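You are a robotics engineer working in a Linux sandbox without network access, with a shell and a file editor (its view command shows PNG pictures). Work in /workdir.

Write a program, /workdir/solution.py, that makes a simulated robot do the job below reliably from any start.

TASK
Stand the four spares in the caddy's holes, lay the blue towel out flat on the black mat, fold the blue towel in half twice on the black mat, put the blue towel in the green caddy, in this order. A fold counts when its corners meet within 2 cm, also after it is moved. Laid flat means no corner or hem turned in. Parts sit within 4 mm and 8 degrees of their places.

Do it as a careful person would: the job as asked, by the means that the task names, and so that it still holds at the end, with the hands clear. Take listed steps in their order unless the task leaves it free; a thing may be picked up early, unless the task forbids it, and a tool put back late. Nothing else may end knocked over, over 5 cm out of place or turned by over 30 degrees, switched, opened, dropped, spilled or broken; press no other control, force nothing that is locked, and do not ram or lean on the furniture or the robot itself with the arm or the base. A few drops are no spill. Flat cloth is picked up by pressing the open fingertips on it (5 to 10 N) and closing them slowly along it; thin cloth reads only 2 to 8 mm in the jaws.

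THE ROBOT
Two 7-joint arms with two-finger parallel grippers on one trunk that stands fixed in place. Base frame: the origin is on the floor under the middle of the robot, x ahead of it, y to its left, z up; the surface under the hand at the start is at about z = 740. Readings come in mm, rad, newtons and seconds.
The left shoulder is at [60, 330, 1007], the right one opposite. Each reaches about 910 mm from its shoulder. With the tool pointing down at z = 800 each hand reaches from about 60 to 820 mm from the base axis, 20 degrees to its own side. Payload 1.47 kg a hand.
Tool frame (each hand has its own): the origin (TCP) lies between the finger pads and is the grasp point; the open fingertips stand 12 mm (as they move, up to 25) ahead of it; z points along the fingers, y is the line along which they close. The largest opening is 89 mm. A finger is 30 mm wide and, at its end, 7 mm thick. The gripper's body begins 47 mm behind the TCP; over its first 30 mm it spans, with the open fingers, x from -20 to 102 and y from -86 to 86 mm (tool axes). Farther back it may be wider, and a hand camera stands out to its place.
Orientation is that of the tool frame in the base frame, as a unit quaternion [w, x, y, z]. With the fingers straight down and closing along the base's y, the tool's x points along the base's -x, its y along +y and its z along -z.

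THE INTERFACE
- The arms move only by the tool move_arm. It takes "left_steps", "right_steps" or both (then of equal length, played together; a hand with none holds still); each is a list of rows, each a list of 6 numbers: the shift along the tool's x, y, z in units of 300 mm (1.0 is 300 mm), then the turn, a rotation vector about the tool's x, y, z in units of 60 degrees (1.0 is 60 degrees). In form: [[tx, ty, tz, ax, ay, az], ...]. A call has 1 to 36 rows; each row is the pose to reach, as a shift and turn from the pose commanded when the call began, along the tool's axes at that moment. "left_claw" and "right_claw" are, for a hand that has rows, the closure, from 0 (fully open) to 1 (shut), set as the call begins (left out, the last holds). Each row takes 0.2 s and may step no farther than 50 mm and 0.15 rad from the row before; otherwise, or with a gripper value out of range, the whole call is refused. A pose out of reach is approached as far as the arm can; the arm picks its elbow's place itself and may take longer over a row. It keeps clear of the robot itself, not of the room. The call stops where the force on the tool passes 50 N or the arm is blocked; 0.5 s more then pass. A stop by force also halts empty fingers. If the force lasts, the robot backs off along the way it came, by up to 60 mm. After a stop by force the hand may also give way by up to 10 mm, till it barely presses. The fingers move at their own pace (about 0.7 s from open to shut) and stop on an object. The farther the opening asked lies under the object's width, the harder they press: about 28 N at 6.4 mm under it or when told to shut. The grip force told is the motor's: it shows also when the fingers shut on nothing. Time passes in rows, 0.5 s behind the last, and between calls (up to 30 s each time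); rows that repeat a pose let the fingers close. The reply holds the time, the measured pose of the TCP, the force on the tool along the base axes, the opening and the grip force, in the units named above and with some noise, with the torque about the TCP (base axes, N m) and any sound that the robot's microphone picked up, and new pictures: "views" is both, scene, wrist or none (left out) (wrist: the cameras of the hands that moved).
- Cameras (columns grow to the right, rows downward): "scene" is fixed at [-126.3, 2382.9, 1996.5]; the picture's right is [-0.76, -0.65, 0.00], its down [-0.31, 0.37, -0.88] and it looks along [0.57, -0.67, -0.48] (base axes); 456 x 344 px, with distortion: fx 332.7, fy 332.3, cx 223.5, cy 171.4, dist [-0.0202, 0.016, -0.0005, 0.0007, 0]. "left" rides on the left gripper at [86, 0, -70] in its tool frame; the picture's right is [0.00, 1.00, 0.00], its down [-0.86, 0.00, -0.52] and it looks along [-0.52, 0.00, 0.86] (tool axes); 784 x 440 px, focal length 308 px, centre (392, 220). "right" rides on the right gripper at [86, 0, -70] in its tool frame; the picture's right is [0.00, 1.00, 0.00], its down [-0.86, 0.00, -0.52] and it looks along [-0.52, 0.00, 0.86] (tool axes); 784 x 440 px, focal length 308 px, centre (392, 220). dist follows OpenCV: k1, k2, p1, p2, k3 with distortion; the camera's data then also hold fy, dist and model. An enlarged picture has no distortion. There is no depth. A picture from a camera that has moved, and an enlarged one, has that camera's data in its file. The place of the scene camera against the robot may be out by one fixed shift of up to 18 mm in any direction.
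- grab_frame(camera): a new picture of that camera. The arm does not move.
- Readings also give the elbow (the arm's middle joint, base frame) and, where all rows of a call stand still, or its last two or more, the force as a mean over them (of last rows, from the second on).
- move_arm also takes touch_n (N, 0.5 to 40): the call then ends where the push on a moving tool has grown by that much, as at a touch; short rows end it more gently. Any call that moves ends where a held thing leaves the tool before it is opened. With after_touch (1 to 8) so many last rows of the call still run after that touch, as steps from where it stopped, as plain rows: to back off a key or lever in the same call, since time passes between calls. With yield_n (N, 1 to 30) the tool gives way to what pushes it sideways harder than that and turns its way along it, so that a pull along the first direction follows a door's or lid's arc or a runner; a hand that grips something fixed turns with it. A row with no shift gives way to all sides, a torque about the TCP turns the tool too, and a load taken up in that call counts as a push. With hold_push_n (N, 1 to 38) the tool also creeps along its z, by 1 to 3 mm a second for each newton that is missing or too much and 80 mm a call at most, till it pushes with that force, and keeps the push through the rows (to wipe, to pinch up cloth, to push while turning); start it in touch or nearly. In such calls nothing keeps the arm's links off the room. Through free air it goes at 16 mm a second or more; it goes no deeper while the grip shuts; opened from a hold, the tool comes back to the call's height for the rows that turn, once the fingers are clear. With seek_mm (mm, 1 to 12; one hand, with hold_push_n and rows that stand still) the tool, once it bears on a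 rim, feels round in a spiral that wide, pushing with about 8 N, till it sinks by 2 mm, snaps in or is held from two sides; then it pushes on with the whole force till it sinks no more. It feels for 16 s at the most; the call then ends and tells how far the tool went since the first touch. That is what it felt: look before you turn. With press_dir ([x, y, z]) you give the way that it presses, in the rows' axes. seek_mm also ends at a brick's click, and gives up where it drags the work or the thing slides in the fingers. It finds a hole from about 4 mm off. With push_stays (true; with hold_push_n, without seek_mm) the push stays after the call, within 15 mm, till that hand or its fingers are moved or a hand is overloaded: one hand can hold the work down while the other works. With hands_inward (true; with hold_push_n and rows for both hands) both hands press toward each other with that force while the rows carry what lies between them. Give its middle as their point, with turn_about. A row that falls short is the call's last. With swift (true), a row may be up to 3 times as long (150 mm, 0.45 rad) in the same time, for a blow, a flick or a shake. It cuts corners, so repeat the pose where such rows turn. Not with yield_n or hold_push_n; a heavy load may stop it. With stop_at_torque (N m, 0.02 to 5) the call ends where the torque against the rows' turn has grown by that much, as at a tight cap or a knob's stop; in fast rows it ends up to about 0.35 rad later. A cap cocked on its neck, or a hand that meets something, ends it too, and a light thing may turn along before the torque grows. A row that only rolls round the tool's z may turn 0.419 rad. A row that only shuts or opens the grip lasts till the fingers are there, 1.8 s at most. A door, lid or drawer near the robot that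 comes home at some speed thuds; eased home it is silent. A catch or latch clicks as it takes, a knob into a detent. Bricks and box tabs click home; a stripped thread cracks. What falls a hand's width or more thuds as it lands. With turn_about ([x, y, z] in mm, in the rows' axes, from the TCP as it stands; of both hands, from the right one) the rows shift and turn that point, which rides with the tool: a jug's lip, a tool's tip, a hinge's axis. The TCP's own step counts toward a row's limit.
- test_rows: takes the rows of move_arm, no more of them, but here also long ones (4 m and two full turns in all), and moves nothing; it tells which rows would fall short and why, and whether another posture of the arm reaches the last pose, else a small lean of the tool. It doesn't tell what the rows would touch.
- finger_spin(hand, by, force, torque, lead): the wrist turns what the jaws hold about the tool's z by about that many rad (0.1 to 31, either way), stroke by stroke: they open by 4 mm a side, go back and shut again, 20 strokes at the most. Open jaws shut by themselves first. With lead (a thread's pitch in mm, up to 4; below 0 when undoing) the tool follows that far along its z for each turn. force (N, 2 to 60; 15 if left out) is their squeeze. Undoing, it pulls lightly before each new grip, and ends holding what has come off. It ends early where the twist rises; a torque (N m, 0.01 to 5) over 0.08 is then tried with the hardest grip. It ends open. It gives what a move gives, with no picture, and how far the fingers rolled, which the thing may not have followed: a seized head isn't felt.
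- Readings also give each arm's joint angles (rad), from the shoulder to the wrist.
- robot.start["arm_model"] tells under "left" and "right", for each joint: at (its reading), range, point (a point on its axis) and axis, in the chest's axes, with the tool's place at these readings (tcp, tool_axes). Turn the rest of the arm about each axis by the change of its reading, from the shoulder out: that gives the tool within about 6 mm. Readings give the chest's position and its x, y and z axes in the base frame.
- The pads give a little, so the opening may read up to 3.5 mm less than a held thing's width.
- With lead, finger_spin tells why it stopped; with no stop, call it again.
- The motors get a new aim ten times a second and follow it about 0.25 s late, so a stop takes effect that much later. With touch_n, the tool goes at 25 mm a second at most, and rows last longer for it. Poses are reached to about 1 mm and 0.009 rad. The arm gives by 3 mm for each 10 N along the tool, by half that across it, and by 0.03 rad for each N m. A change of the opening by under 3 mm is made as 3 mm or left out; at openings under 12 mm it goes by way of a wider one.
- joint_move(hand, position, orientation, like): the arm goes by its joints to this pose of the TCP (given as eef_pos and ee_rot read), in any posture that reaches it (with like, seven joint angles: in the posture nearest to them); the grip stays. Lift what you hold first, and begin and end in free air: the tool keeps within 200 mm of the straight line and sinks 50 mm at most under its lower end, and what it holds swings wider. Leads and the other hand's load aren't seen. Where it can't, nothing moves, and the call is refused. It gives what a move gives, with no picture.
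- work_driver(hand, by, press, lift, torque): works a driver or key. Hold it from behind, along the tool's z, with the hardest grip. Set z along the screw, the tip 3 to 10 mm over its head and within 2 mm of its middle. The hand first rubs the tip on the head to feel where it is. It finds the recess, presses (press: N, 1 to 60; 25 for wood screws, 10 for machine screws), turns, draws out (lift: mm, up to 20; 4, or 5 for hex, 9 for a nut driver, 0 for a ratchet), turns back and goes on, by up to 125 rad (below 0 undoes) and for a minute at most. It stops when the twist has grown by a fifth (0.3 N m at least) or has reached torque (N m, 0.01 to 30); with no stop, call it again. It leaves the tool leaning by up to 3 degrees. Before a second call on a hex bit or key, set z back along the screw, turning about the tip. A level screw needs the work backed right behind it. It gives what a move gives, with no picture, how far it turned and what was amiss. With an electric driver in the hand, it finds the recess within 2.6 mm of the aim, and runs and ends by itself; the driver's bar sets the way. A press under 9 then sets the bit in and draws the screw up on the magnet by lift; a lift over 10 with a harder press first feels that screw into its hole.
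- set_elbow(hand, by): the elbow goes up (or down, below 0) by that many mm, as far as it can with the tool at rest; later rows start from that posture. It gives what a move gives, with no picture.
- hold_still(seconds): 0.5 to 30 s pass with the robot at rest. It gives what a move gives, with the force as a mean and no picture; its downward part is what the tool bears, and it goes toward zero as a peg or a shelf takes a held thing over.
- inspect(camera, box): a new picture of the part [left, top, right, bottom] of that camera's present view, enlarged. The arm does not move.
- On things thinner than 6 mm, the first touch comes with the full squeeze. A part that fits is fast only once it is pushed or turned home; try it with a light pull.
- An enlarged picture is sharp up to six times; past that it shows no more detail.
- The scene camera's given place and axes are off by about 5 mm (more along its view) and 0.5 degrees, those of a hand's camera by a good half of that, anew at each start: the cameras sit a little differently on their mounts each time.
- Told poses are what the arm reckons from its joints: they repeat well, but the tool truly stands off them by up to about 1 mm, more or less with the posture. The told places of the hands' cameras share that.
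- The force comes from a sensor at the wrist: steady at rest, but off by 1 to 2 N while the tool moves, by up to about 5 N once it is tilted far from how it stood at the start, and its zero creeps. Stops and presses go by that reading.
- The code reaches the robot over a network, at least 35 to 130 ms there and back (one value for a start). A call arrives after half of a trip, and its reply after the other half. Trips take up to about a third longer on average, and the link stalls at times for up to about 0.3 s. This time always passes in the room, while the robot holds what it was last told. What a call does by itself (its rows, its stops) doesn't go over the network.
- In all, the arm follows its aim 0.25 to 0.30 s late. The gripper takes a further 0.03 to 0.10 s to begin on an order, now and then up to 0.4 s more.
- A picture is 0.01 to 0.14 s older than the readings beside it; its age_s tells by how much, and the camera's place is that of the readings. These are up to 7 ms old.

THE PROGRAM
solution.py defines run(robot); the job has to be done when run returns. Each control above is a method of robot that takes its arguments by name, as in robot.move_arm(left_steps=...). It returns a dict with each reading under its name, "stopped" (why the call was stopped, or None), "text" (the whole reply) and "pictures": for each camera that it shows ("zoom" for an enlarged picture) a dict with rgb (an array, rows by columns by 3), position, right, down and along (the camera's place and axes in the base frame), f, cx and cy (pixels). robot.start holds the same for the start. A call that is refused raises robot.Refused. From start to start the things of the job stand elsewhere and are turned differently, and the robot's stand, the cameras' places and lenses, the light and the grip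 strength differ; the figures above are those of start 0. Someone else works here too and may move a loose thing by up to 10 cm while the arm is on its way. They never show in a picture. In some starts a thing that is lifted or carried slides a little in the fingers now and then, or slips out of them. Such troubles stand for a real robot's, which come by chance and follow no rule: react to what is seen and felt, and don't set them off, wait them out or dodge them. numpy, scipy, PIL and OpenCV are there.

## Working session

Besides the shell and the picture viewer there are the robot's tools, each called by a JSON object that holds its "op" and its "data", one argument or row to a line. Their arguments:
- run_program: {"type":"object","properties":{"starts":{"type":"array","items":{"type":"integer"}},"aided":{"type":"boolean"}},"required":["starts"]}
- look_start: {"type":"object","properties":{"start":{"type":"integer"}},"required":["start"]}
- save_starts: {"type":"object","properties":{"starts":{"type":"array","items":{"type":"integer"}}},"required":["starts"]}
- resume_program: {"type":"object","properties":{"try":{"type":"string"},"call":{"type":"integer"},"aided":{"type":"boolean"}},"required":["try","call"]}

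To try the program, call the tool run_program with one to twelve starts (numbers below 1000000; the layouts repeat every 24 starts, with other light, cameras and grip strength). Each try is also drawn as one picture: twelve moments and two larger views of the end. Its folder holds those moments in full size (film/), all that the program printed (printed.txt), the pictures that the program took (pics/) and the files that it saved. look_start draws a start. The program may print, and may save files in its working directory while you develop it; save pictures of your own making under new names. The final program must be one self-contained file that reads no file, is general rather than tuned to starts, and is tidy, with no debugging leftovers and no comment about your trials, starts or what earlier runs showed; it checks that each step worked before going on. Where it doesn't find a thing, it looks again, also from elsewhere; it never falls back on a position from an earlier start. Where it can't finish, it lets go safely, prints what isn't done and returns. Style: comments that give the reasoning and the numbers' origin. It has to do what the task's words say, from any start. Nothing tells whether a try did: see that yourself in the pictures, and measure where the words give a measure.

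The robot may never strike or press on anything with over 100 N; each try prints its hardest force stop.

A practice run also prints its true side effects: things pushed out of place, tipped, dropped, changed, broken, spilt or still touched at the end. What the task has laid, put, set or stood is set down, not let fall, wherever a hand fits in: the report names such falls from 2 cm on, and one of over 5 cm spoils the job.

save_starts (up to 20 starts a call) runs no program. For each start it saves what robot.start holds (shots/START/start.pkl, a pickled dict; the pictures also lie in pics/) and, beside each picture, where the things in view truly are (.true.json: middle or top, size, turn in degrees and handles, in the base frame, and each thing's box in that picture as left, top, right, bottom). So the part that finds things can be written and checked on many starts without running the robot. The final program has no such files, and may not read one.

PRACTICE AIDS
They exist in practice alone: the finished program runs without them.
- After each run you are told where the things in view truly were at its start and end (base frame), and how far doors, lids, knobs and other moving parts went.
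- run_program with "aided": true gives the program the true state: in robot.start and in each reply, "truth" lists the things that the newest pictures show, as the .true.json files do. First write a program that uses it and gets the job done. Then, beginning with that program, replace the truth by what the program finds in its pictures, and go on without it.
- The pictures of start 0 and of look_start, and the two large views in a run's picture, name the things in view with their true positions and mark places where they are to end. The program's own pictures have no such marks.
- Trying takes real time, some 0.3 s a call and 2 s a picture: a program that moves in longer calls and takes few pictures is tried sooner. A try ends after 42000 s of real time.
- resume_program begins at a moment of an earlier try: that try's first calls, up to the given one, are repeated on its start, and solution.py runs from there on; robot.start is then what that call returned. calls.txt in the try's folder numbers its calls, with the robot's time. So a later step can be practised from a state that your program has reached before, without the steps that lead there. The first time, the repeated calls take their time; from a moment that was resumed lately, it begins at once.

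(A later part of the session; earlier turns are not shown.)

```bash
cd /workdir/src; cat d_4fold.py
```

```text
# ---------------------------------------------------------------------------------- folding

# The second fold needs a grip on both layers, and a pinch takes only the upper one. So the first
# fold is laid with its near side just over the table's edge, where it can be taken by its faces.
OVERHANG = 27
SHORT = 24

# How large perfect folds look. On the black mat the blur adds 2 mm all round, and a drooping side loses 8.
HALF, QUARTER, STOWED = (246.5, 181), (127, 181), (123, 177)
# The corners part by twice the slack. The task allows 20 mm, but the pile's height takes some of
# that, so the early tries are held to 12.
SLACKS = (6,)


def look_closely(rig, point, layers):
    """The rectangle round the folded towel, heading away from the robot."""
    stand_by(rig, 'left')
    for offset in ELSEWHERE / 2:
        rig.posture('right', looking(at_height(point, MAT + 300) - [40, 0, 0] + offset))
        rig.grip('right', WIDE)
        shape = find_towel(rig.view('right'), around(point, 420), MAT + 2.5 * layers)
        if shape is not None:
            box = Box.around(shape.outline)
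            keep(shape.view, 'close'); towel(); note('box', box, shape.area * LENGTH * WIDTH / box.length / box.width * 100); gaps('fold%d' % (layers // 2))  #DBG
            return box
    raise Setback('the towel is not to be seen')


def check_fold(box, size, slack):
    """A fold line that is off the middle by the slack makes the outline that much larger; a crumple, smaller."""
    over = np.array([box.length, box.width]) - size
    if over.max() > slack or over.min() < -2 * slack:
        raise Setback(f'the fold came out {box.length:.0f} by {box.width:.0f} mm')


def fold_once(rig, bench, shape):
    """Pinches up the towel's short middle line, so that its halves hang side by side, and lays them down."""
    corners = sorted((corner.point for corner in shape.corners), key=lambda point: point[0])
    near, far = (np.mean(pair, 0) + [0, SHORT / 2 + 1, 0] for pair in (corners[:2], corners[2:]))
    way = unit(far - near)
    # One hand works behind the other; with these leans the arms' middles stay 150 mm apart.
    # A leaning finger touches with its near edge, so the two spots are not equally far in.
    leans = {'right': 15, 'left': 28}
    spots = {'right': far - 25 * way, 'left': near + 8 * way}
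    pinch(rig, {hand: (spots[hand], tool(heading_of(way), leans[hand])) for hand in leans})
    xs = {hand: bench.edge - OVERHANG + 0.98 * (rig.position(hand) + [25, 0, 0] - near) @ way for hand in HANDS}
    hems = bench.mat.centre[1] + LENGTH / 4

    def routes(*stages):
        return {hand: [(np.array([xs[hand], hems - right, MAT + height]), turn([1, 0, 0], tilt) @ tool(0, leans[hand]))
                       for right, height, tilt in stages] for hand in HANDS}

    rig.move(routes((hems - near[1], 110, 0), (-20, 205, 0), (-78, 228, 0)), rest=4)
    # The hems touch the mat at a height of 190 mm. The hands keep moving on from before that,
    # so that both hems trail and neither is rolled under.
    rig.move(routes((-68, 206, 0), (-5, 168, 0)), step=10)
    towel('trailing')  #DBG
    rig.move(routes((85, 90, 8), (LENGTH / 2, 38, 15)), step=20)
    check_cloth(rig, HANDS)
    release(rig, HANDS)
    return look_closely(rig, np.array([bench.edge + 100, hems - LENGTH / 4]), 2)


def close_up(rig, frame, name=''):
    """An enlarged picture of a corner, slanting in from outside so that the edges of the layers show."""
    axes = tool(frame.heading + 45, LOOK_DOWN - 20)
    eye = frame.point(-12, -12) + 220 * turn(toward(frame.heading + 135), 20) @ UP
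    rig.posture('right', looking(eye, axes))
    rig.grip('right', WIDE)
    view = rig.view('right', [262, 147, 522, 293])
    keep(view, name); state(name); DBG['log'][-1][4]['frame'] = tuple(frame)  #DBG
    return view


def frame_at(box, ahead=0.):
    return Box(box.point(box.length / 2 + ahead, box.width / 2), box.heading, 0, 0)


def match_hems(rig, bench, half):
    far, near = frame_at(half), frame_at(half, -200)
    close_up(rig, far, 'far0')
    c = ordered()
    pat(rig, [c[k] + [-12, -8, 0] for k in (3, 2) if c[k, 2] > MAT + 8])
    close_up(rig, near, 'near1')
    close_up(rig, far, 'far1')
    c = ordered()
    hem = lambda a, b: c[a] + 0.22 * (c[b] - c[a])
    slide(rig, np.array([bench.edge + 45, hem(0, 2)[1] - 15, 0]), np.array([min(c[3, 0] - c[2, 0], 0) - 3, hem(1, 3)[1] - hem(0, 2)[1] - 1, 0]))
    close_up(rig, far, 'far2')
    for _ in range(2):
        c = ordered(); d = at_height(c[3] - c[2], 0)
        if np.linalg.norm(d) < 5: break
        slide(rig, c[2] + [-22, -14, 0], d + 2 * unit(d))
        close_up(rig, far, 'far3')
    half = look_closely(rig, half.centre, 2)
    return half, ordered()[2:].mean(0)


def match_top(rig, pile, name):
    frame = frame_at(pile)
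    close_up(rig, frame, name + '0')
    c = ordered(); d = at_height(c[[0, 2, 3]].mean(0) - c[1], 0)
    if np.linalg.norm(d) > 7:
        slide(rig, Box(c[1], pile.heading, 0, 0).point(-18, -18), d + 2 * unit(d))
        close_up(rig, frame, name + '1')
    gaps(name)


def by_faces(hand, tip, pitch, opening=0.):
    """The pose with the lower fingertip at `tip`, the fingers pointing ahead and `pitch` below level.

    The cameras are outward. The wrist gets straight at a pitch of 57 degrees; with cos 57 = 0.55 of
    the arm's bearing as its slant, the hand is then in the arm's plane and the forearm need not turn over.
    """
    slant = 0.55 * bearing(hand, (540, tip[1]))
    axes = turn([0, 1, 0], pitch) @ turn(UP, slant) @ tool(0, 90, -90 * SIDE[hand])
    return np.array(tip, float) - axes @ [0, -SIDE[hand] * opening / 2, finger_length(opening)], axes


def bending_up(hand, y):
    """Two poses between which the wrist goes from bent down to bent up within the arm's plane."""
    return [outstretched(hand, (x, y, MAT + height), lean, -90 * SIDE[hand]) for x, height, lean in ((500, 230, 15), (460, 130, 55))]


LEVEL = 29                               # any nearer to level, the forearm meets the trunk


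def take_near_side(rig, edge, ys):
    """Scoops up the side that droops over the table's edge at {hand: y} and grips it."""
    def routes(hands, *stages):
        return {hand: [by_faces(hand, (edge - back, ys[hand], TABLE + 2 + up), LEVEL, opening) for back, up, opening in stages]
                for hand in hands}

    for hand in ('right', 'left'):
        rig.posture(hand, bending_up(hand, ys[hand])[0])
    rig.move({hand: bending_up(hand, ys[hand]) + route for hand, route in routes(HANDS, (50, 40, 75)).items()}, 75)
    hands = HANDS
    for gap in (8, 11, 5):
        rig.move(routes(hands, (50, -42, 75)), 75)
        # Drawing back as it rises, a finger straightens the cloth rather than rucking it.
        rig.move(routes(hands, (gap, -42, 75), (gap, -28, 75), (gap + 7, 0, 75)), step=5, touch_n=4)
        note('scooped', gap, rig.stopped)  #DBG
        if not rig.stopped:
            for opening in (50, 25, 0):
                rig.move(routes(hands, (gap + 7, 0, opening)), opening, rest=2)
            note('held', [rig.opening(hand) for hand in HANDS], why(rig), rig.reply['right_elbow']); towel()  #DBG
            hands = [hand for hand in hands if not EMPTY < rig.opening(hand) < 6]     # a crumpled corner reads 10 mm
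            if not hands:
                return
            rig.move(routes(hands, (gap + 7, 0, 25)), 25, rest=2)
        rig.move(routes(hands, (55, -10, 25)), step=15)
    raise Setback('the side at the edge could not be gripped')


# The way of the fingertips in the second fold: the part of the way across, the height and the hands'
# pitch. The arc is flattened to 90 mm from 107, to leave the other half in peace.
TURN_OVER = ((0.04, 22, 35), (0.17, 53, 45), (0.34, 77, 58), (0.52, 86, 70), (0.7, 78, 80), (0.88, 52, 88), (1, 16, 94))
FLAP = 28                                # how far the hems fall on beyond the fingertips when they are let go


def fold_again(rig, bench, half, corner):
    """Turns the near half over on to the far half by its two corners."""
    inside = {'left': 14, 'right': LENGTH / 2 - 18}
    hem = ordered()[:2, 1].mean()
    starts = {hand: np.array([bench.edge - 12, hem - inside[hand], TABLE + 2]) for hand in HANDS}
    flap = bench.edge + WIDTH - corner[0]
    ends = {hand: Box(corner, half.heading, 0, 0).point(-2 - flap, -inside[hand], TABLE + 2) for hand in HANDS}
    note('ends', ends, starts, half)  #DBG
    try:
        take_near_side(rig, bench.edge, {hand: starts[hand][1] for hand in HANDS})
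        rig.move({hand: [by_faces(hand, starts[hand] + part * (ends[hand] - starts[hand]) + up * UP, pitch)
                         for part, up, pitch in TURN_OVER] for hand in HANDS}, step=15, rest=1)
        towel('landed')  #DBG
        check_cloth(rig, HANDS)
    except Setback:
        rig.grip(HANDS, 14)
        rig.move({hand: [(rig.position(hand) - 25 * rig.axes(hand)[:, 2], None), *bending_up(hand, starts[hand][1])[::-1]]
                  for hand in HANDS})
        rig.grip(HANDS, WIDE)
        raise
    # Going on ahead, the near fingers stroke the hems down.
    rig.grip(HANDS, 20)
    rig.move({hand: [by_faces(hand, ends[hand] + [ahead, 0, up], pitch) for ahead, up, pitch in ((25, 22, 85), (25, 100, 70))]
              for hand in HANDS}, step=15)
    return look_closely(rig, half.point(WIDTH / 4), 4)


def curled_corners(pile):
    """Where to press the two corners that have drooped over the table's edge, and now curl up."""
    return [pile.point(pile.length / 2 - 16, side * (pile.width / 2 - 16)) for side in (-1, 1)]


def compartment_of(caddy):
    """The caddy's floor, from its near wall to its block."""
    return Box(caddy.box.point(-27), caddy.box.heading, caddy.box.length - 64, caddy.box.width - 8)


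def carry(rig, pile, floor):
    """Takes the folded towel by its closed side and lays it in the caddy, the open side first."""
    inward = toward(pile.heading)
    scrape(rig, pile.point(-pile.length / 2), inward)
    if rig.opening('right') < 2:
        raise Setback('the hand has only a part of the folded towel')
    axes = tool(floor.heading)

    def route(*stages):
        return {'right': [(floor.point(ahead, left, CADDY_FLOOR + finger_length(0) + height), axes)
                          for ahead, left, height in stages]}

    # Hanging free, the layers would spread. So the open side trails all the way: round a bend on the mat,
    # in which the corners are on the outside, and then over the caddy's rim.
    pivot = at_height(rig.position('right'), MAT + finger_length(0) + 20) + 45 * toward(pile.heading - 90)
    rig.move({'right': [(pivot + 45 * toward(pile.heading + 90 + angle), tool(pile.heading - 90 + angle))
                        for angle in range(0, 91, 15)]}, step=12)
    state('turned')  #DBG
    rim = floor.width / 2
    rig.move(route((-15, rim + 85, 20), (-10, rim + 50, 42)), step=10)
    state('before')  #DBG
    rig.move(route((-5, rim - 15, 42)), step=10)
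    state('on rim')  #DBG
    rig.move(route((0, rim - 50, 28), (5, -22, 14)), step=10)
    state('laid')  #DBG
    check_cloth(rig, ['right'])
    rig.move(route((5, -34, 14)), 50, rest=3)
    rig.rise('right', 70)


def look_into(rig, floor):
    """The towel's shape in the caddy, or None."""
    rig.posture('right', looking(floor.point(-40, 0, MAT + 300)))
    rig.grip('right', WIDE)
    shape = find_towel(rig.view('right'), floor._replace(width=floor.width + 60), CADDY_FLOOR + 10)
    if shape: keep(shape.view, 'in'); towel(); note('box', Box.around(shape.outline, 90)); gaps('in')  #DBG
    return shape


def fetch_back(rig, floor):
    """Takes the towel out of the caddy again, if it is there; returns where it was let go."""
    shape = look_into(rig, floor)
    if shape is None:
        return None
    spots = [floor.point(ahead, left) for ahead in range(-60, 41, 10) for left in range(-30, 31, 10)]
    pinch(rig, {'right': (max(spots, key=shape.depth), tool(floor.heading + 90))})
    rig.move({'right': (at_height(rig.position('right'), MAT + 360), None)})
    return lay_in_row(rig, 'right')


def stow(rig, pile, floor):
    """Lays the folded towel in the caddy and flattens the arch that the grip leaves; returns its outline."""
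    def outline():
        shape = look_into(rig, floor)
        if shape is None or not floor.holds(shape.outline, 2).all():
            raise Setback('the towel is not wholly in the caddy')
        return Box.around(shape.outline, floor.heading + 90)

    carry(rig, pile, floor)
    pile = outline()
    pat(rig, [pile.point(40 - pile.length / 2, left) for left in (0, 45, -45)] + curled_corners(pile))
    pile = outline(); match_top(rig, pile, 'caddy')
    return pile


def do_towel(rig, bench, done):
    """Spreads, folds and stows the towel; whatever goes wrong after the spreading, it starts afresh."""
    held, floor = None, None
    for slack in SLACKS:
        done[1:] = []
        try:
            held, floor = floor and fetch_back(rig, floor) or held, None
        except Setback as setback:
            recover(rig, bench, setback)
            continue
        shape = spread(rig, bench, held)
        done.append(STEPS[1])
        DBG.pop('order', 0); state('flat')  #DBG
        try:
            half = fold_once(rig, bench, shape)
            pile = fold_again(rig, bench, *match_hems(rig, bench, half))
            pat(rig, curled_corners(pile))
            match_top(rig, pile, 'pile')
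            done.append(STEPS[2])
            floor = compartment_of(search(rig, find_caddy, 'the caddy'))
            note('floor', floor)  #DBG
            stow(rig, pile, floor)
            done.append(STEPS[3])
            return
        except Setback as setback:
            held = recover(rig, bench, setback) or [bench.mat.point(bench.mat.length / 2)]
    raise Setback('the towel would not stay folded')


# ---------------------------------------------------------------------------------- the job

STEPS = ('standing the spares in the caddy', 'laying the towel flat', 'folding the towel twice',
         'putting the towel in the caddy')


def run(robot):
    rig, done = Rig(robot), []
    try:
        bench = set_up(rig)
        missing = stand_spares(rig, bench.mat)
        if missing:                                   # the towel would be spread over them
            raise Setback(f'the {" and the ".join(missing)} could not be seated')
        done.append(STEPS[0])
        do_towel(rig, bench, done)
        print('The job is done.')
    except Setback as setback:                        # each step has already freed the hands
        print(f'Giving up: {setback}. Not done: {", ".join(STEPS[len(done):])}.')
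    finally: say(DBG.get('areas'), [g for g in DBG.get('gaps', []) if g[0] != 'p']); dbg_end()  #DBG
```

```bash
cd /workdir/src; cat d_2handle.py; cat dbg.py; cat x4.py; cat none.py
```

```text
# ---------------------------------------------------------------------------------- handling cloth

EMPTY = 0.9                              # shut jaws read up to 0.4 mm; with one layer in them, 1.5 or more
PINCH = 42                               # jaws this wide raise a ridge; narrower ones slide over the cloth
SCRAPE = 38                              # a deeper bite would draw the layers apart like stairs


def touching(point, axes, opening):
    """The pose in which the fingertips' lowest edge is on the mat at the point."""
    edge = [-15 * np.sign(axes[2, 0]) * (abs(axes[2, 0]) > 0.05), 0, finger_length(opening)]
    return at_height(point, MAT) - axes @ edge, axes


def reach_down(rig, hand, spot, heading):
    """The steepest orientation that reaches the spot with the jaws closing across a heading, or None.

    Both fingertips have to touch, so the tool can lean only along that heading; backward by
    little, as that brings the camera down. Far out, or where the wrist would have to wind round
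    the other way, the heading gives way toward the arm's.
    """
    toward_arm = bearing(hand, spot) - heading
    for give, lean in ((0, 0), (0, 15), (0, -15), (25, 0), (0, 28), (25, 28), (50, 28), (75, 28)):
        axes = tool(heading + np.clip(toward_arm, -give, give), lean)
        if abs(toward_arm) - give < 158 and rig.reaches(hand, raised(touching(spot, axes, PINCH), 10)):
            return axes


def check_cloth(rig, hands):
    for hand in hands:
        if rig.opening(hand) < EMPTY:
            raise Setback(f'the {hand} hand has no cloth in it')


def gather(rig, spots, openings, force, still=np.zeros(3)):
    """Presses the fingertips on the cloth at {hand: (point, axes)}, closes them along it and lifts it.

    The hands are so stiff that one layer more under a finger takes the other off the cloth, so at
    each of the openings they are tilted till both fingers bear. With `still`, the way from the TCP
    to one finger, the hand moves so that this finger stays where it is.
    """
    def load(hand):
        return np.array([rig.reply[hand + '_ft_force'], rig.reply[hand + '_ft_torque']])

    def press(opening, tilts, shift=0):
        rig.play({hand: [(rig.position(hand) + shift * still, rig.axes(hand) @ turn([1, 0, 0], tilt))] * 2
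                  for hand, tilt in tilts.items()}, opening, hold_push_n=force)

    poses = {hand: touching(*spot, openings[0]) for hand, spot in spots.items()}
    for hand in sorted(poses, reverse=True):          # the right hand first, as it has been looking from the middle
        point, axes = raised(poses[hand], 110)        # and drawn back, to keep the elbow bent
        rig.posture(hand, (point - 35 * toward(bearing(hand, point)), axes))
    rig.move({hand: raised(pose, 35) for hand, pose in poses.items()}, openings[0], rest=2)
    free = {hand: load(hand) for hand in poses}
    rig.move({hand: raised(pose, 4) for hand, pose in poses.items()}, step=5, touch_n=force - 2)
    for opening, narrower in zip(openings, [*openings[1:], 0]):
        tilts = dict.fromkeys(poses, 0.)
        for _ in range(6 if opening > 35 else 1):
            press(opening, tilts)
            for hand, tilt in tilts.items():
                push, torque = (load(hand) - free[hand]) @ rig.axes(hand)
                # Where the push acts: -1 and 1 are the two fingertips.
                where = (1000 * torque[0] + finger_length(opening) * push[1]) / max(-push[2], 2) / (opening / 2 + 3.5)
                tilt = -tilt / 2 if tilt * where < 0 else np.sign(where) * (abs(tilt) or 65 / opening)
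                tilts[hand] = tilt * (abs(where) > 0.6)
                DBG.setdefault('lv', []).append('%s%.1f' % (hand[0], where))  #DBG
            if not any(tilts.values()):
                break
        note('level', opening, *DBG.pop('lv'), *[rig.axes(h)[2, 1] * 57.3 for h in poses], *[rig.position(h) for h in poses])  #DBG
        if opening in DBG.get('watch', ()): zoom(rig, list(poses)[0], 'o%d' % opening)  #DBG
        if still.any():
            press(None, dict.fromkeys(poses, 0.), (opening - narrower) / 2)
    press(0, dict.fromkeys(poses, 0.))
    rig.rise(list(spots), 15)
    note('pinch', [rig.opening(hand) for hand in spots]); towel('pinched')  #DBG
    check_cloth(rig, spots)


def pinch(rig, spots):
    """Takes up the top layer as a ridge."""
    gather(rig, spots, [PINCH], 8)
    # Far out, an arm can rise only by drawing back.
    rig.move({hand: (rig.position(hand) + [-25, 0, 25], None) for hand in spots})


def scrape(rig, edge, inward):
    """Takes up all layers at an edge with the right hand.

    One finger pins them, so that they cannot shift, while the other pushes the edge along the mat.
    """
    axes = turn(np.cross(inward, UP), 4) @ tool(heading_of(inward) - 90)
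    gather(rig, {'right': (edge + (SCRAPE / 2 - 7) * inward, axes)}, range(SCRAPE, 10, -10), 6, inward)


def drag(rig, spots, goals):
    """Slides the towel over the table under the fingertips, which unlike a pinch leaves no crease."""
    axes = tool(0, 15)
    poses = {hand: touching(spot, axes, PINCH) for hand, spot in spots.items()}
    rig.move({hand: [raised(pose, 110), raised(pose, 20)] for hand, pose in poses.items()}, PINCH)
    rig.move({hand: raised(pose, 3) for hand, pose in poses.items()}, step=5, touch_n=4)
    push = dict(hold_push_n=4, press_dir=(axes.T @ -UP).tolist())
    rig.play({hand: [rig.pose(hand)] * 2 for hand in spots}, **push)
    rig.move({hand: (rig.position(hand) + at_height(goals[hand] - spots[hand], 0), None) for hand in spots}, step=12, **push)
    rig.rise(list(spots), 70)


def press_on(rig, spot, force):
    """Brings the right hand's shut fingertips down on the cloth."""
    pose = touching(spot, tool(0, 12 * (distance(spot[:2], SHOULDER['right']) > 670)), 0)
    rig.move({'right': [raised(pose, 80), raised(pose, 38)]}, 0)
    rig.move({'right': raised(pose, 2)}, step=5, touch_n=force)


def pat(rig, spots):
    """Presses curled cloth down, at one spot after another."""
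    for spot in spots:
        press_on(rig, spot, 6)
        rig.rise('right', 70)
        gaps('patted')  #DBG


def slide(rig, spot, shift):
    """Shifts the top layer alone: cloth slips on cloth more easily than on the fingers or the mat."""
    press_on(rig, spot, 3)
    push = dict(hold_push_n=3, press_dir=(rig.axes('right').T @ -UP).tolist())
    rig.play({'right': [rig.pose('right')] * 2}, **push)
    state('pressed %s' % shift[:2])  #DBG
    rig.move({'right': (rig.position('right') + at_height(shift, 0), None)}, step=4, **push)
    rig.rise('right', 70)
    state('slid')  #DBG


def turn_out(rig, hand, tip, outward):
    """Flips a small dog-ear over from behind and presses it flat; `tip` is the middle of its crease."""
    axes = tool(wrap(heading_of(outward) + 90, 180), 15)
    # The ear is 13 mm high. The fingers get under its point, follow it up and over, and come down on its crease.
    route = [raised(touching(tip + out * outward - 9 * axes[:, 0], axes, 0), up)
             for out, up in ((-40, 90), (-40, 15), (-36, 4), (-14, 4), (-4, 13), (4, 8), (9, 7), (3, 12), (3, 0))]
    rig.posture(hand, raised(route[0], 20))
    rig.move({hand: route[:2]}, 0, rest=2)
    rig.move({hand: route[2:-1]}, step=4, touch_n=8)
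    note('turn out', rig.stopped); towel('stroked')  #DBG
    rig.move({hand: route[-1]}, step=4, touch_n=6)
    rig.move({hand: raised(route[-1], 70)})


def shake(rig, hands, times=2):
    """Jerks the cloth up and down by 100 mm, which shakes out folds that friction would keep."""
    rig.play({hand: [raised(rig.pose(hand), by) for by in (-100, -100, 0, 0) * times + (0, 0)] for hand in hands},
             swift=True)
    check_cloth(rig, hands)


def abreast(rig, base, span, *stages):
    """Routes for two hands side by side through (ahead of the base, height over the mat, lean) stages.

    The jaws close across the line between the hands; each camera stays on the side that it is on.
    """
    line = rig.position('left') - rig.position('right')
    return {hand: [(base.point(ahead, SIDE[hand] * span / 2, MAT + height),
                    tool(base.heading, lean, -90 * np.sign(rig.axes(hand)[:, 0] @ line))) for ahead, height, lean in stages]
            for hand in HANDS}


def front_of(bench, left=0.):
    """A base for two hands on the table's edge, before the middle of the mat."""
    return around((bench.edge, bench.mat.centre[1] + left), 0)


def stretch(rig, most):
    """Draws the hands apart till the cloth pulls with 3 N; returns the span that leaves it just slack."""
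    line = at_height(rig.position('left') - rig.position('right'), 0)
    more = (most * unit(line) - line) / 2
    rig.move({hand: (rig.position(hand) + SIDE[hand] * more, None) for hand in HANDS}, step=5, touch_n=3)
    check_cloth(rig, HANDS)
    note('span', distance(*map(rig.position, HANDS)), [rig.opening(hand) for hand in HANDS])  #DBG
    return distance(*map(rig.position, HANDS)) - 10


def release(rig, hands, opening=32):
    """Lets go and draws off; returns where."""
    points = [rig.position(hand) for hand in hands]
    rig.grip(hands, opening)
    rig.rise(hands, 70)
    return points


def stand_by(rig, hand):
    rig.posture(hand, outstretched(hand, (440, 310 * SIDE[hand], 1100), 25))


def look_at_towel(rig, mat):
    """The towel's shape, from where the open fingers hide nothing on the table."""
    area = mat._replace(centre=mat.point(0, 90), length=mat.length + 160, width=mat.width + 270)
    stand_by(rig, 'left')
    for offset in ELSEWHERE:
        rig.posture('right', looking(np.array([570, -60, MAT + 430]) + offset))
        rig.grip('right', WIDE)
        shape = find_towel(rig.view('right'), area)
        if shape is not None:
            keep(shape.view, 'towel', [c.point for c in shape.corners]); towel()  #DBG
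            return shape
    raise Setback('the towel is not to be seen')


def lay_in_row(rig, hand):
    """Shakes out what one hand holds and draws it down across the mat; returns where it let go."""
    def over(x, outward, height, lean):
        return outstretched(hand, (x, outward * SIDE[hand] - 40, MAT + height), lean)

    rig.move({hand: [over(590, max(SIDE[hand] * (rig.position(hand)[1] + 40), -110), 330, 25), over(610, -110, 360, 30)]})
    shake(rig, [hand])
    rig.move({hand: [over(620, 110, 80, 10), over(620, 170, 45, 0)]})
    return release(rig, [hand])


def put_down(rig, bench):
    """Frees the hands after a setback. Cloth that hangs from them is laid on the mat first.

    Shut jaws count as holding whatever they read, as a thread's breadth of hem is enough to drag
    the towel off the table. Returns where they let it go, or None if none was hanging.
    """
    low = [hand for hand in HANDS if rig.position(hand)[2] < MAT + 110]
    aloft = [hand for hand in HANDS if rig.opening(hand) < 20 and hand not in low]
    if low:
        rig.move({hand: (at_height(rig.position(hand), MAT + 35), None) for hand in low}, step=5, touch_n=3)
        release(rig, low)
    if len(aloft) == 2:
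        span = min(distance(*map(rig.position, HANDS)), 300)
        rig.move(abreast(rig, front_of(bench, 45), span, (110, 370, 10), (110, 230, 10), (230, 45, 10)))
        return release(rig, HANDS)
    if aloft:
        stand_by(rig, OTHER[aloft[0]])
        return lay_in_row(rig, aloft[0])


def recover(rig, bench, setback):
    """Reports a setback and puts the towel down, over again if that meets with one too."""
    print(f'Trying again: {setback}.')
    note('SETBACK', setback)  #DBG
    for _ in range(3):
        try:
            return put_down(rig, bench)
        except Setback as another:
            print(f'Trying again: {another}.')
            note('SETBACK2', another)  #DBG
            if max(map(rig.opening, HANDS)) < 20:     # one hand alone is freer to move
                rig.grip(min(HANDS, key=rig.opening), WIDE)


# ---- development hooks
import time, pickle
np.set_printoptions(precision=1, suppress=True, linewidth=200)
TRUTH = {}; DBG = dict(rounds=18, n=0, calls=0, elbow=0, t0=time.time(), verbose=False, rig=None, log=[])
def dbg_truth(reply, count=0):
    DBG['calls'] += count
    for t in reply.get('truth', None) or []:
        TRUTH[t['name'] + ('T' if 'top' in t else '')] = t
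def dbg_call(rig, control):
    DBG['rig'] = rig; DBG['calls'] += 1; dbg_truth(rig.reply)
    e = rig.reply['right_elbow'][1]
    if e < -385 and e < DBG['elbow'] - 3: DBG['elbow'] = e; note('ELBOW', e, rig.position('right'))
    if DBG['verbose']: note(control, *[(rig.position(h), rig.opening(h), np.round(rig.reply[h + '_joint angles'], 1).tolist()) for h in HANDS], str(rig.stopped)[:60])
def say(*a):
    print('%.0f' % (DBG['rig'].reply['clock'] if DBG['rig'] else 0), *[round(float(x), 1) if isinstance(x, (float, np.floating)) else x for x in a])
def note(*a):
    with open('notes.txt', 'a') as f: print('%.0f #%d' % (DBG['rig'].reply['clock'] if DBG['rig'] else 0, DBG['calls']), *[round(float(x), 1) if isinstance(x, (float, np.floating)) else x for x in a], file=f)
def corners():
    t = TRUTH.get('blue towel'); return t and np.array(t['own_corners'])
def towel(tag=''):
    c = corners()
    if c is not None: note('TOWEL', tag, c.astype(int).tolist(), int(TRUTH['blue towel']['top_z']))
def keep(view, name='', marks=(), lines=(), true=True):
    o = np.ascontiguousarray(view.rgb.clip(0, 255).astype(np.uint8)[:, :, ::-1])
    for p in marks: cv2.circle(o, tuple(map(int, view.pixels(p))), 4, (0, 255, 255), 1)
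    for l in lines: cv2.polylines(o, [view.pixels(l).astype(np.int32)], True, (0, 255, 0), 1)
    if true and corners() is not None:
        for i, p in enumerate(corners()):
            q = tuple(map(int, np.clip(view.pixels(p), -99, 999))); cv2.circle(o, q, 2, (0, 0, 255), 1); cv2.putText(o, str(i), (q[0] + 4, q[1]), 0, 0.45, (0, 0, 255))
    DBG['n'] += 1; cv2.putText(o, '%d %s t=%.0f' % (DBG['n'], name, DBG['rig'].reply['clock'] if DBG['rig'] else 0), (10, 22), 0, 0.7, (0, 255, 0), 2)
    cv2.imwrite('top%03d.png' % DBG['n'], o)
    DBG['log'].append((name, view.eye, view.axes, view.rgb.clip(0, 255).astype(np.uint8), dict(TRUTH), (view.focal, view.middle)))
def scene(name='', at=(590, -20, 950.), size=330):
    robot = DBG['rig'].robot
    if 'sview' not in DBG:
        p = robot.start.get('pictures', {}).get('scene')
        if p is None: p = robot.grab_frame(camera='scene')['pictures']['scene']; DBG['calls'] += 1
        DBG['sview'] = View(p)
    v = DBG['sview']; u = v.pixels(at); k = v.focal * size / distance(at, v.eye)
    r = robot.inspect(camera='scene', box=[int(u[0] - k * 1.3), int(u[1] - k), int(min(456, u[0] + k * 1.3)), int(u[1] + k)]); dbg_truth(r, 1); keep(View(r['pictures']['zoom']), name); towel(name)
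def dbg_end():
    pickle.dump(DBG['log'], open('log.pkl', 'wb')); say('real', time.time() - DBG['t0'])
ARM={'left': {'at': [0.47717, -0.08604, 0.0384, 2.06123, 0.00349, 1.16658, -2.62759], 'range': [[-3.05433, 3.05433], [-2.02458, 2.05949], [-3.05433, 3.05433], [-0.05236, 3.15905], [-3.05433, 3.05433], [-1.65806, 3.10669], [-3.05433, 3.05433]], 'point': [[60.0, 330.0, 0.0], [60.0, 330.0, 0.0], [37.6, 341.6, 291.9], [83.2, 315.8, 296.4], [383.8, 145.7, 232.9], [383.8, 145.7, 232.9], [449.9, 108.4, 135.8]], 'axis': [[0.0, 0.0, -1.0], [0.4592, 0.8883, 0.0], [0.0763, -0.0394, -0.9963], [0.4928, 0.8701, 0.0033], [-0.8005, 0.4519, 0.3936], [0.4916, 0.8708, 0.0], [0.0002, -0.0002, 1.0]], 'slides': [False, False, False, False, False, False, False], 'tcp': [449.9, 108.4, -14.0], 'tool_axes': [[-1.0, 0.0, 0.0002], [0.0, 1.0, 0.0002], [-0.0002, 0.0002, -1.0]]}, 'right': {'at': [-1.53135, -0.50702, 1.34809, 1.95913, 0.51103, 1.33884, 2.79846], 'range': [[-3.05433, 3.05433], [-2.02458, 2.05949], [-3.05433, 3.05433], [-0.05236, 3.15905], [-3.05433, 3.05433], [-1.65806, 3.10669], [-3.05433, 3.05433]], 'point': [[60.0, -330.0, 0.0], [60.0, -330.0, 0.0], [54.4, -187.8, 256.1], [105.9, -195.9, 261.8], [447.2, -277.6, 248.2], [447.2, -277.6, 248.2], [518.7, -302.8, 151.1]], 'axis': [[0.0, 0.0, 1.0], [0.9992, 0.0395, 0.0], [-0.0192, 0.4852, 0.8742], [0.1871, 0.8606, -0.4736], [0.9163, -0.3267, -0.2318], [0.3364, 0.9417, 0.0024], [-0.001, 0.003, -1.0]], 'slides': [False, False, False, False, False, False, False], 'tcp': [518.5, -302.4, 1.3], 'tool_axes': [[-1.0, -0.0001, 0.001], [-0.0001, 1.0, 0.003], [-0.001, 0.003, -1.0]]}, 'chest': [0.1, -0.1, 1007.1]}
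def dbg_start(robot):
    robot.start.setdefault('arm_model', ARM); robot.start.setdefault('chest position', ARM['chest']); dbg_truth(robot.start)

def resumed(robot, setup=None):
    rig = Rig(robot); DBG['rig'] = rig
    if setup:
        note('SETUP', repr(setup))
        rig.shift = {h: np.array(v) for h, v in setup['shift'].items()}; rig.gains = {h: np.array(v) for h, v in setup['gains'].items()}
        return rig, Bench(Box(np.array(setup['mat'][0]), *setup['mat'][1:]), 480.)
    rig.reply = robot.hold_still(seconds=0.5); rig.grip(HANDS, WIDE); DBG['calls'] += 3
    robot.start['pictures'] = {h: robot.grab_frame(camera=h)['pictures'][h] for h in HANDS}
    return rig, set_up(rig)
LAYOUTS={0: [450, 108, 993], 1: [438, 150, 1000], 2: [380, 98, 1082], 3: [454, 89, 1003], 4: [451, 103, 1027], 5: [446, 125, 1059], 6: [432, 165, 1026], 7: [434, 160, 1036], 8: [382, 90, 1074], 9: [366, 138, 1079], 10: [382, 84, 1070], 11: [492, 89, 1039], 12: [376, 108, 1070], 13: [372, 124, 1080], 14: [446, 123, 1058], 15: [440, 145, 1003], 16: [383, 84, 1084], 17: [445, 127, 1018], 18: [451, 103, 1027], 19: [452, 99, 1052], 20: [442, 136, 1036], 21: [448, 115, 980], 22: [384, 78, 1083], 23: [438, 149, 1040]}
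def layout(robot): return min(LAYOUTS, key=lambda k: distance(LAYOUTS[k], robot.start['left_eef_pos']))

def resumed_any(robot):
    """SETUPS: {clock: (name, setup)}"""
    name, setup = SETUPS[min(SETUPS, key=lambda c: abs(c - robot.start['clock']))]
    DBG['name'] = name; return resumed(robot, setup)

def show_grips(shape, grips):
    p = 'top%03d.png' % DBG['n']; o = cv2.imread(p); P = lambda q: tuple(map(int, shape.view.pixels(q)))
    for h, (q, R) in grips.items():
        q = at_height(q, CLOTH)
        for sg in (1, -1): cv2.line(o, P(q + sg * 24 * R[:, 1] + 15 * R[:, 0]), P(q + sg * 24 * R[:, 1] - 15 * R[:, 0]), (255, 0, 255), 2)
    cv2.imwrite(p, o)

def zoom(rig, hand, name, box=(232, 100, 552, 340)):
    r = rig.robot.inspect(camera=hand, box=list(box)); dbg_truth(r, 1); keep(View(r['pictures']['zoom'], rig.shift[hand], rig.gains[hand]), name); towel(name)
def gaps(tag):
    c = corners()
    if c is None: return
    pairs = ((0, 3), (1, 2)) if tag == 'fold1' else list(combinations(range(4), 2))
    g = max(distance(c[a], c[b]) for a, b in pairs); h = max(distance(c[a, :2], c[b, :2]) for a, b in pairs)
    note('GAP', tag, g, h, (c - c.mean(0)).astype(int).tolist()); DBG.setdefault('gaps', []).append('%s %d/%d' % (tag, g, h))
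def why(rig):
    odd = [l for l in rig.reply['text'].split(chr(10)) if not l.startswith(('clock', 'left_', 'right_', 'chest', 'left joints', 'right joints', 'truth'))]
    return [(rig.position(h), rig.joints(h).round(1).tolist()) for h in HANDS], odd

def ordered():
    """true corners NL NR FL FR (as they lay flat)"""
    c = corners()
    if 'order' not in DBG: DBG['order'] = sorted(range(4), key=lambda k: (c[k, 0] > c[:, 0].mean(), -c[k, 1]))
    return c[DBG['order']]
def state(tag):
    c = ordered(); note('ST', tag, 'N', (c[0] - c[1]).astype(int).tolist(), 'F', (c[2] - c[3]).astype(int).tolist(), c.astype(int).tolist())
def zoom_at(rig, hand, point, half, name):
    p, R = rig.pose(hand); l = np.radians(LOOK_DOWN)
    A = R @ np.array([[0, 1, 0], [-np.cos(l), 0, -np.sin(l)], [-np.sin(l), 0, np.cos(l)]]).T
    q = (point - p - R @ CAMERA) @ A; u = np.array([392, 220]) + 308 * q[:2] / q[2]; k = 308 * half / q[2]
    box = [int(max(0, u[0] - k)), int(max(0, u[1] - k)), int(min(784, u[0] + k)), int(min(440, u[1] + k))]
    if box[2] - box[0] < 8 or box[3] - box[1] < 8: return
    r = rig.robot.inspect(camera=hand, box=box); dbg_truth(r, 1); v = View(r['pictures']['zoom'], rig.shift[hand], rig.gains[hand]); keep(v, name); return v
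def observer(rig, point):
    R = tool(-90, 66, 0)
    p, _ = looking(at_height(point, MAT + 165) + [0, 360, 0], R); note('obs', p)
    rig.posture('left', (p + [0, 0, 100], tool(-70, 10, 0)))
    rig.move({'left': (p, R)}, WIDE, rest=1)

def scrape2(rig, edge, inward, bite, drift, tilt, name, force=6):
    o0 = bite + 8
    axes = turn(np.cross(inward, UP), tilt) @ tool(heading_of(inward) - 90)
    pose = touching(edge + (bite - o0 / 2) * inward, axes, o0)
    rig.move({'right': [raised(pose, 90), raised(pose, 35)]}, o0, rest=2)
    rig.move({'right': raised(pose, 3)}, step=5, touch_n=force - 2)
    def press(opening, shift):
        rig.play({'right': [(rig.position('right') + shift * inward, rig.axes('right'))] * 2}, opening, hold_push_n=force)
    def see(tag): zoom_at(rig, 'left', edge + [20, 0, 12], 34, name + ' ' + tag); note(name, tag, rig.position('right'), rig.opening('right'), rig.reply['right_ft_force'], rig.reply['right_ft_torque'])
    press(None, 0); see('down')
    if drift: press(None, drift)
    o = o0
    for n in np.linspace(o0, 0, 5)[1:]:
        press(None, (o - n) / 2); press(n, 0); o = n; see('%d' % n)
    rig.rise('right', 15); see('up %.1f' % rig.opening('right')); say(name, rig.opening('right')); gaps(name)
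    rig.move({'right': (rig.position('right') - 12 * UP, None)})
    rig.move({'right': (rig.position('right') - 20 * inward, None)}, 45, rest=2)
    rig.rise('right', 70)

def run(robot):
    rig, bench = resumed_any(robot)
    try:
        pile = look_closely(rig, np.array([645., -80]), 4)
        observer(rig, pile.point(-pile.length / 2))
        rig.posture('right', (pile.point(-60, 0, MAT + 150), tool(-90)))
        for left, bite, drift, tilt in ((55, 20, 0, 8), (-55, 24, 7, 6), (0, 31, 0, 4)):
            scrape2(rig, pile.point(-pile.length / 2, left), toward(pile.heading), bite, drift, tilt, 'b%d d%d' % (bite, drift))
    except Setback as e: say('SETBACK', e)
    finally: say(DBG.get('gaps')); dbg_end()
```

```bash
cd /workdir/src; cat d_1see.py d_3spread.py
```

```text
# ---------------------------------------------------------------------------------- seeing the towel

LENGTH, WIDTH = 350., 250.
DIAGONAL = np.hypot(LENGTH, WIDTH)
CLOTH = MAT + 2.5                        # the top of one layer on the mat


class Corner(namedtuple('Corner', 'index tip point angle')):
    """A bend of an outline: its index and tip there, and the point where its two sides would meet."""

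    @property
    def gap(self):
        return distance(self.tip, self.point)

    @property
    def square(self):
        """Whether it looks like one of the towel's own corners, if perhaps a curled one."""
        return abs(self.angle - 90) < 24 and self.gap < 14

    @property
    def sharp(self):
        """Turned in by as little as 20 mm, a corner falls 12 mm short of its point."""
        return abs(self.angle - 90) < 14 and self.gap < 8


class Hem(namedtuple('Hem', 'start end inward whole merit')):
    """A stretch of hem. inward: the way from it on to its cloth. whole: it has a square corner at both ends."""

    @property
    def short(self):
        """Whether it is a long hem with a side of the towel turned in."""
        return self.whole and distance(self.start, self.end) < LENGTH - 14


class Shape:
    """The towel as it lies: its outline, counter-clockwise and a point a millimetre, and its corners."""

    def __init__(self, view, contour, level):
        points = view.on_level(np.vstack([contour[::2], contour[:1]]), level)
        if cv2.contourArea(np.float32(points[:, :2]), True) < 0:
            points = points[::-1]
        along = np.r_[0, np.cumsum(np.linalg.norm(np.diff(points, axis=0), axis=1))]
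        self.view = view
        self.outline = np.array([np.interp(np.arange(along[-1]), along, column) for column in points.T]).T
        self.area = area_of(self.outline) / (LENGTH * WIDTH)
        self.middle = self.outline.mean(0)
        # A corner is where the outline turns outward by more than 45 degrees within 50 mm each way.
        ahead, behind = np.roll(self.outline, -50, 0) - self.outline, self.outline - np.roll(self.outline, 50, 0)
        bend = gaussian_filter1d(angle_from(behind, ahead), 8, mode='wrap')
        peaks = np.nonzero((bend > 45) & (bend == maximum_filter1d(bend, 81, mode='wrap')))[0]
        self.corners = [self.corner_at(index) for index in peaks]

    def along(self, index, steps):
        return self.outline[(index + np.asarray(steps)) % len(self.outline)]

    def depth(self, point):
        """How far inside the outline a point is."""
        return cv2.pointPolygonTest(np.float32(self.outline[::4, :2]), (float(point[0]), float(point[1])), True)

    def corner_at(self, index):
        sides = []
        for way in (1, -1):
            points = self.along(index, way * np.arange(25, 70))
            direction = np.linalg.svd(points - points.mean(0), full_matrices=False)[2][0]
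            sides.append((points.mean(0), direction * np.sign(direction @ (points[-1] - points[0]))))
        angle = angle_from(sides[0][1], sides[1][1]) % 360
        point = meeting_point(sides)[0] if 30 < angle < 150 else self.outline[index]
        steps = np.arange(-25, 26)
        index += steps[np.linalg.norm(self.along(index, steps) - point, axis=1).argmin()]
        return Corner(index, self.along(index, 0), point, angle)

    def hem_from(self, corner, way):
        """Follows the hem from a corner, forward (1) or back (-1) along the outline, while it runs straight."""
        points = self.along(corner.index, way * np.arange(400))
        steps = np.arange(40, 365)
        bend = way * angle_from(points[steps] - points[np.maximum(steps - 80, 8)], points[steps + 20] - points[steps])
        last = np.argmax(np.r_[np.abs(bend[:-1]) > 30, True])
        end = points[steps[last] + 10]
        others = [other for other in self.corners if other.square and distance(other.tip, end) < 25]
        end, clarity = others[0].tip if others else end, 0.02
        if bend[last] < 0 and steps[last] < 200:
            end, clarity = self.hem_within(points[8], points[steps[last]], way)
        inward = way * toward(heading_of(end - corner.tip) + 90)
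        return Hem(corner.tip, end, inward, bool(others), min(distance(corner.tip, end), 300) + 3000 * clarity)

    def hem_within(self, start, notch, way):
        """Where two hems cross, the upper one goes on over the cloth as a thin dark line.

        Returns its end and by what part it is darker; grain alone gives up to 0.004.
        """
        light = np.log(self.view.rgb[..., 1:].mean(2) + 10)
        dark = (cv2.GaussianBlur(light, (0, 0), 2.5) - cv2.GaussianBlur(light, (0, 0), 0.9)).clip(-0.02, 0.02)
        lines = []
        for angle in range(-12, 13):
            direction = toward(heading_of(notch - start) + angle)
            for aside in range(-4, 5, 2):
                points = notch + aside * np.cross(UP, direction) + np.arange(25, 105)[:, None] * direction
                lines.append((sample(dark, self.view.pixels(points)).mean(), angle))
        clarity, angle = max(lines)
        if clarity < 0.005:
            return notch, 0.
        direction = toward(heading_of(notch - start) + angle)
        ends = notch + np.arange(0, LENGTH - distance(start, notch), 4)[:, None] * direction
        beside = [self.depth(end + 10 * way * np.cross(UP, direction)) > 0 for end in ends]
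        return ends[max(np.argmin(beside + [False]) - 1, 0)], clarity


def find_towel(view, area, level=CLOTH):
    """The shape of the largest blue patch within the area, or None."""
    mask = opened(view.mask('towel'), 2)
    mask[rows, columns] = area.holds(view.on_level(np.c_[columns, rows] + .5, level))
    found = patches(mask, (60 * view.focal / (view.eye[2] - level)) ** 2)
    return Shape(view, found[0], level) if found else None


# ---------------------------------------------------------------------------------- spreading

def within_reach(spot):
    """Both fingertips are on the table, and the hand is clear of the caddy and of the rack at the left."""
    return spot[0] > 502 and -262 < spot[1] < 215


def trail(rig, shape, held, margin):
    """Takes a heap up by its rim, far from where it was last held, and lays it down in a row."""
    spots = np.stack(np.meshgrid(np.arange(500., 900, 6), np.arange(-300., 300, 6)), -1).reshape(-1, 2)
    spots = [spot for spot in spots if within_reach(spot) and shape.depth(spot) > 20 + margin]
    away = np.mean(held, 0)[:2] if held else np.array([900., 300.])       # at first, away from the rack
    for spot in sorted(spots, key=lambda spot: -distance(spot, away)):
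        hand = 'left' if spot[1] > -40 else 'right'
        axes = reach_down(rig, hand, spot, bearing(hand, spot))
        if axes is not None:
            stand_by(rig, OTHER[hand])
            pinch(rig, {hand: (spot, axes)})
            return lay_in_row(rig, hand)
    raise Setback('the towel is out of reach')


def grips_at(rig, spots):
    """{hand: (spot, axes)} with the jaws closing across the line between two spots, if both hands get there.

    The ridge that they raise then runs from hand to hand, and the cloth hangs from it in one plane.
    """
    left, right = sorted(spots, key=lambda spot: -spot[1])
    # The wrists need 150 mm, and one hand cannot work behind the other.
    if left[1] - right[1] < max(0.5 * distance(left, right), 125):
        return None
    grips = {}
    for hand, spot in zip(HANDS, (left, right)):
        outward = heading_of(SIDE[hand] * (left - right))
        axes = reach_down(rig, hand, spot, outward)
        if axes is None and distance(left, right) > 300:       # there is room for a camera between the hands
            axes = reach_down(rig, hand, spot, wrap(outward + 180))
        if axes is None or not within_reach(spot):
            return None
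        grips[hand] = spot, axes
    return grips if rig.room_between({hand: touching(*grip, PINCH) for hand, grip in grips.items()}) > 150 else None


def spot_near(shape, end, other, inward, margin, extra):
    """Where to pinch near one end of a line: on the line, or just inside it if it is a hem."""
    way = unit(other - end)
    across = np.cross(UP, way) if inward is None else inward
    offsets = np.arange(-40 if inward is None else -8, 61, 2)
    for along in range(17 + margin + extra, 100, 3):  # at 17 mm the finger is on the cloth with its whole width
        point = end + along * way
        on = [offset for offset in offsets if shape.depth(point + offset * across) > 0]
        if len(on) > 18:
            # The outer finger goes 5 mm inside a hem.
            first = on[0] if inward is None or on[0] > offsets[0] else 0
            spot = point + across * min(first + PINCH / 2 + 5 + margin if inward is not None else 10, (first + on[-1]) / 2)
            if within_reach(spot):
                return spot
    return end + 40 * way


def best_grips(rig, shape, held, margin, by_hem):
    """Where the two hands should take the towel next, and the hem that this is, if it is one.

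    What hung lowest at the last lay is a true corner and lies open; where it was held it may be
    bunched. Held by a hem that starts at such a corner, all the rest of the towel hangs free.
    """
    def freshness(corner):
        return min(150, *(distance(corner.tip[:2], point[:2]) for point in held))

    hems = [shape.hem_from(corner, way) for corner in shape.corners if corner.square and freshness(corner) > 90
            for way in (1, -1)]
    # Held by a short hem, the towel would only come to lie lengthwise, with its long hems out of reach.
    hems = [hem for hem in hems if by_hem and not (hem.whole and distance(hem.start, hem.end) < WIDTH + 12)]
    DBG['hems'] = hems  #DBG
    pairs = sorted((pair for pair in combinations(shape.corners, 2) if max(map(freshness, pair)) > 90),
                   key=lambda pair: -distance(pair[0].tip, pair[1].tip) - sum(map(freshness, pair)) / 2)
    for line in sorted(hems, key=lambda hem: -hem.merit) + [Hem(a.tip, b.tip, None, False, 0) for a, b in pairs]:
        extra = 38 * line.short                       # a pinch at the very end would clamp the turned-in side
        note('line', None if line.inward is None else line.whole, distance(line.start, line.end), extra)  #DBG
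        grips = grips_at(rig, [spot_near(shape, *ends, line.inward, margin, extra)
                               for ends in ((line.start, line.end), (line.end, line.start))])
        if grips:
            return grips, line
    return None, None


def hang(rig, bench, grips):
    """Lifts the towel by two spots, shakes it and pulls it taut; returns the span of the hands."""
    pinch(rig, grips)
    rig.move(abreast(rig, front_of(bench, 65), distance(*map(rig.position, HANDS)) - 20, (110, 370, 10)))
    span = stretch(rig, DIAGONAL)
    rig.move(abreast(rig, front_of(bench, 65), span - 15, (110, 370, 10)))
    shake(rig, HANDS)
    if DBG.get('scene'): scene('hung')  #DBG
    return stretch(rig, DIAGONAL)


def draw_on(rig, bench, span, whole):
    """Draws the hanging towel on over the table's edge, which strokes its lower corners open."""
    note('draw on')  #DBG
    # A long hem is held with a span of 320 mm. Any more has to stay off the caddy, any less within reach.
    base = front_of(bench, abs(span - 320) / 2)
    # From a whole hem the full width hangs down; from any other line, less.
    end = WIDTH + 15 if whole else WIDTH - 15
    rig.move(abreast(rig, base, span, (-60, 370, 0), (-60, 90, 0)), rest=2)
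    rig.move(abreast(rig, base, span, (end - 90, 60, 8), (end, 34, 17 if whole else 10)), step=25)
    check_cloth(rig, HANDS)
    return release(rig, HANDS)


def far_corners(shape):
    """{hand: corner} for the two corners that are farthest from the robot."""
    corners = sorted(shape.corners, key=lambda corner: -corner.point[0])[:2]
    if len(corners) < 2:
        raise Setback('the towel shows no corners')
    return dict(zip(HANDS, sorted(corners, key=lambda corner: -corner.point[1])))


def lay_flat(rig, bench, span):
    """Lays the towel down from its far hem toward the robot.

    The pinch has folded the held hem, so that is let go just past the table's edge, where it
    drops open. Then the towel is slid back on to the mat.
    """
    note('lay flat')  #DBG
    base = front_of(bench)
    rig.move(abreast(rig, base, span, (323, 290, 35), (323, 250, 35)), rest=2)
    rig.move(abreast(rig, base, span, (128, 80, 5), (-25, 55, 0), (-25, 26, 0)), step=25)
    check_cloth(rig, HANDS)
    release(rig, HANDS)
    mat = bench.mat
    corners = far_corners(look_at_towel(rig, mat))
    spots = {hand: corner.tip - [14, 36 * SIDE[hand], 0] for hand, corner in corners.items()}
    apart = distance(*spots.values())
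    goals = {hand: mat.point(WIDTH + 5 - mat.length / 2, SIDE[hand] * apart / 2, CLOTH) for hand in HANDS}
    drag(rig, spots, goals)
    return list(goals.values())


def lies_open(shape, mat):
    """Whether the towel is open, on the mat and crosswise. A hem turned in by 15 mm takes 4 percent off the area."""
    tips = [corner.tip for corner in shape.corners]
    return shape.area > 0.99 and len(tips) == 4 and mat.holds(tips, 5).all() and Box.around(tips).width > LENGTH - 20


def smooth_corners(rig, mat, shape):
    """Turns out the open towel's dog-ears, which laying it out again would not; returns its shape."""
    for _ in range(3):
        ears = [corner for corner in shape.corners if not corner.sharp and corner.gap < 20]
        if not ears or not lies_open(shape, mat):
            break
        outward = unit(np.sign(ears[0].tip - shape.middle) * [1, 1, 0])
        hand = 'left' if outward[1] > 0 else 'right'
        stand_by(rig, OTHER[hand])
        turn_out(rig, hand, ears[0].point - ears[0].gap * outward, outward)
        shape = look_at_towel(rig, mat)
        note('ears', [(int(c.angle), int(c.gap)) for c in shape.corners])  #DBG
    return shape


def spread(rig, bench, held):
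    """Lays the towel out again and again, each time by better spots, till it is flat; returns its shape."""
    misses, lays, shorts, laid = 0, 0, 0, False
    for _ in range(DBG.get('rounds', 40)):
        try:
            shape = look_at_towel(rig, bench.mat)
            note('area', shape.area * 100, TRUTH.get('blue towel', {}).get('lies_open', 0) * 100, [(int(c.angle), int(c.gap)) for c in shape.corners], 'real', time.time() - DBG['t0'])  #DBG
            DBG.setdefault('areas', []).append(int(shape.area * 100))  #DBG
            shape = smooth_corners(rig, bench.mat, shape)
            if lies_open(shape, bench.mat) and all(corner.sharp for corner in shape.corners):
                return shape
            # Cloth keeps its creases, so the same fault may come back each time. Then the towel is
            # hung by a diagonal instead of a hem, or else bunched up anew.
            margin, afresh = 4 * (misses % 4), not held or misses > 3 or lays > 11
            grips, line = (None, None) if afresh else best_grips(rig, shape, held, margin, shorts < 3)
            if grips is None:
                held, lays, shorts, laid = trail(rig, shape, held, margin), 0, 0, False
            else:
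                lays, shorts = lays + 1, shorts + 1 if line.short else 0
                show_grips(shape, grips)  #DBG
                span = hang(rig, bench, grips)
                # If laying it flat has just failed, it is turned over, to be taken by its other hem.
                whole = line.whole and span > LENGTH - 50
                laid = whole and not laid
                held = lay_flat(rig, bench, span) if laid else draw_on(rig, bench, span, whole)
            misses = 0
        except Setback as setback:
            held, misses = recover(rig, bench, setback) or held, misses + 1
    raise Setback('the towel would not lie flat')
```

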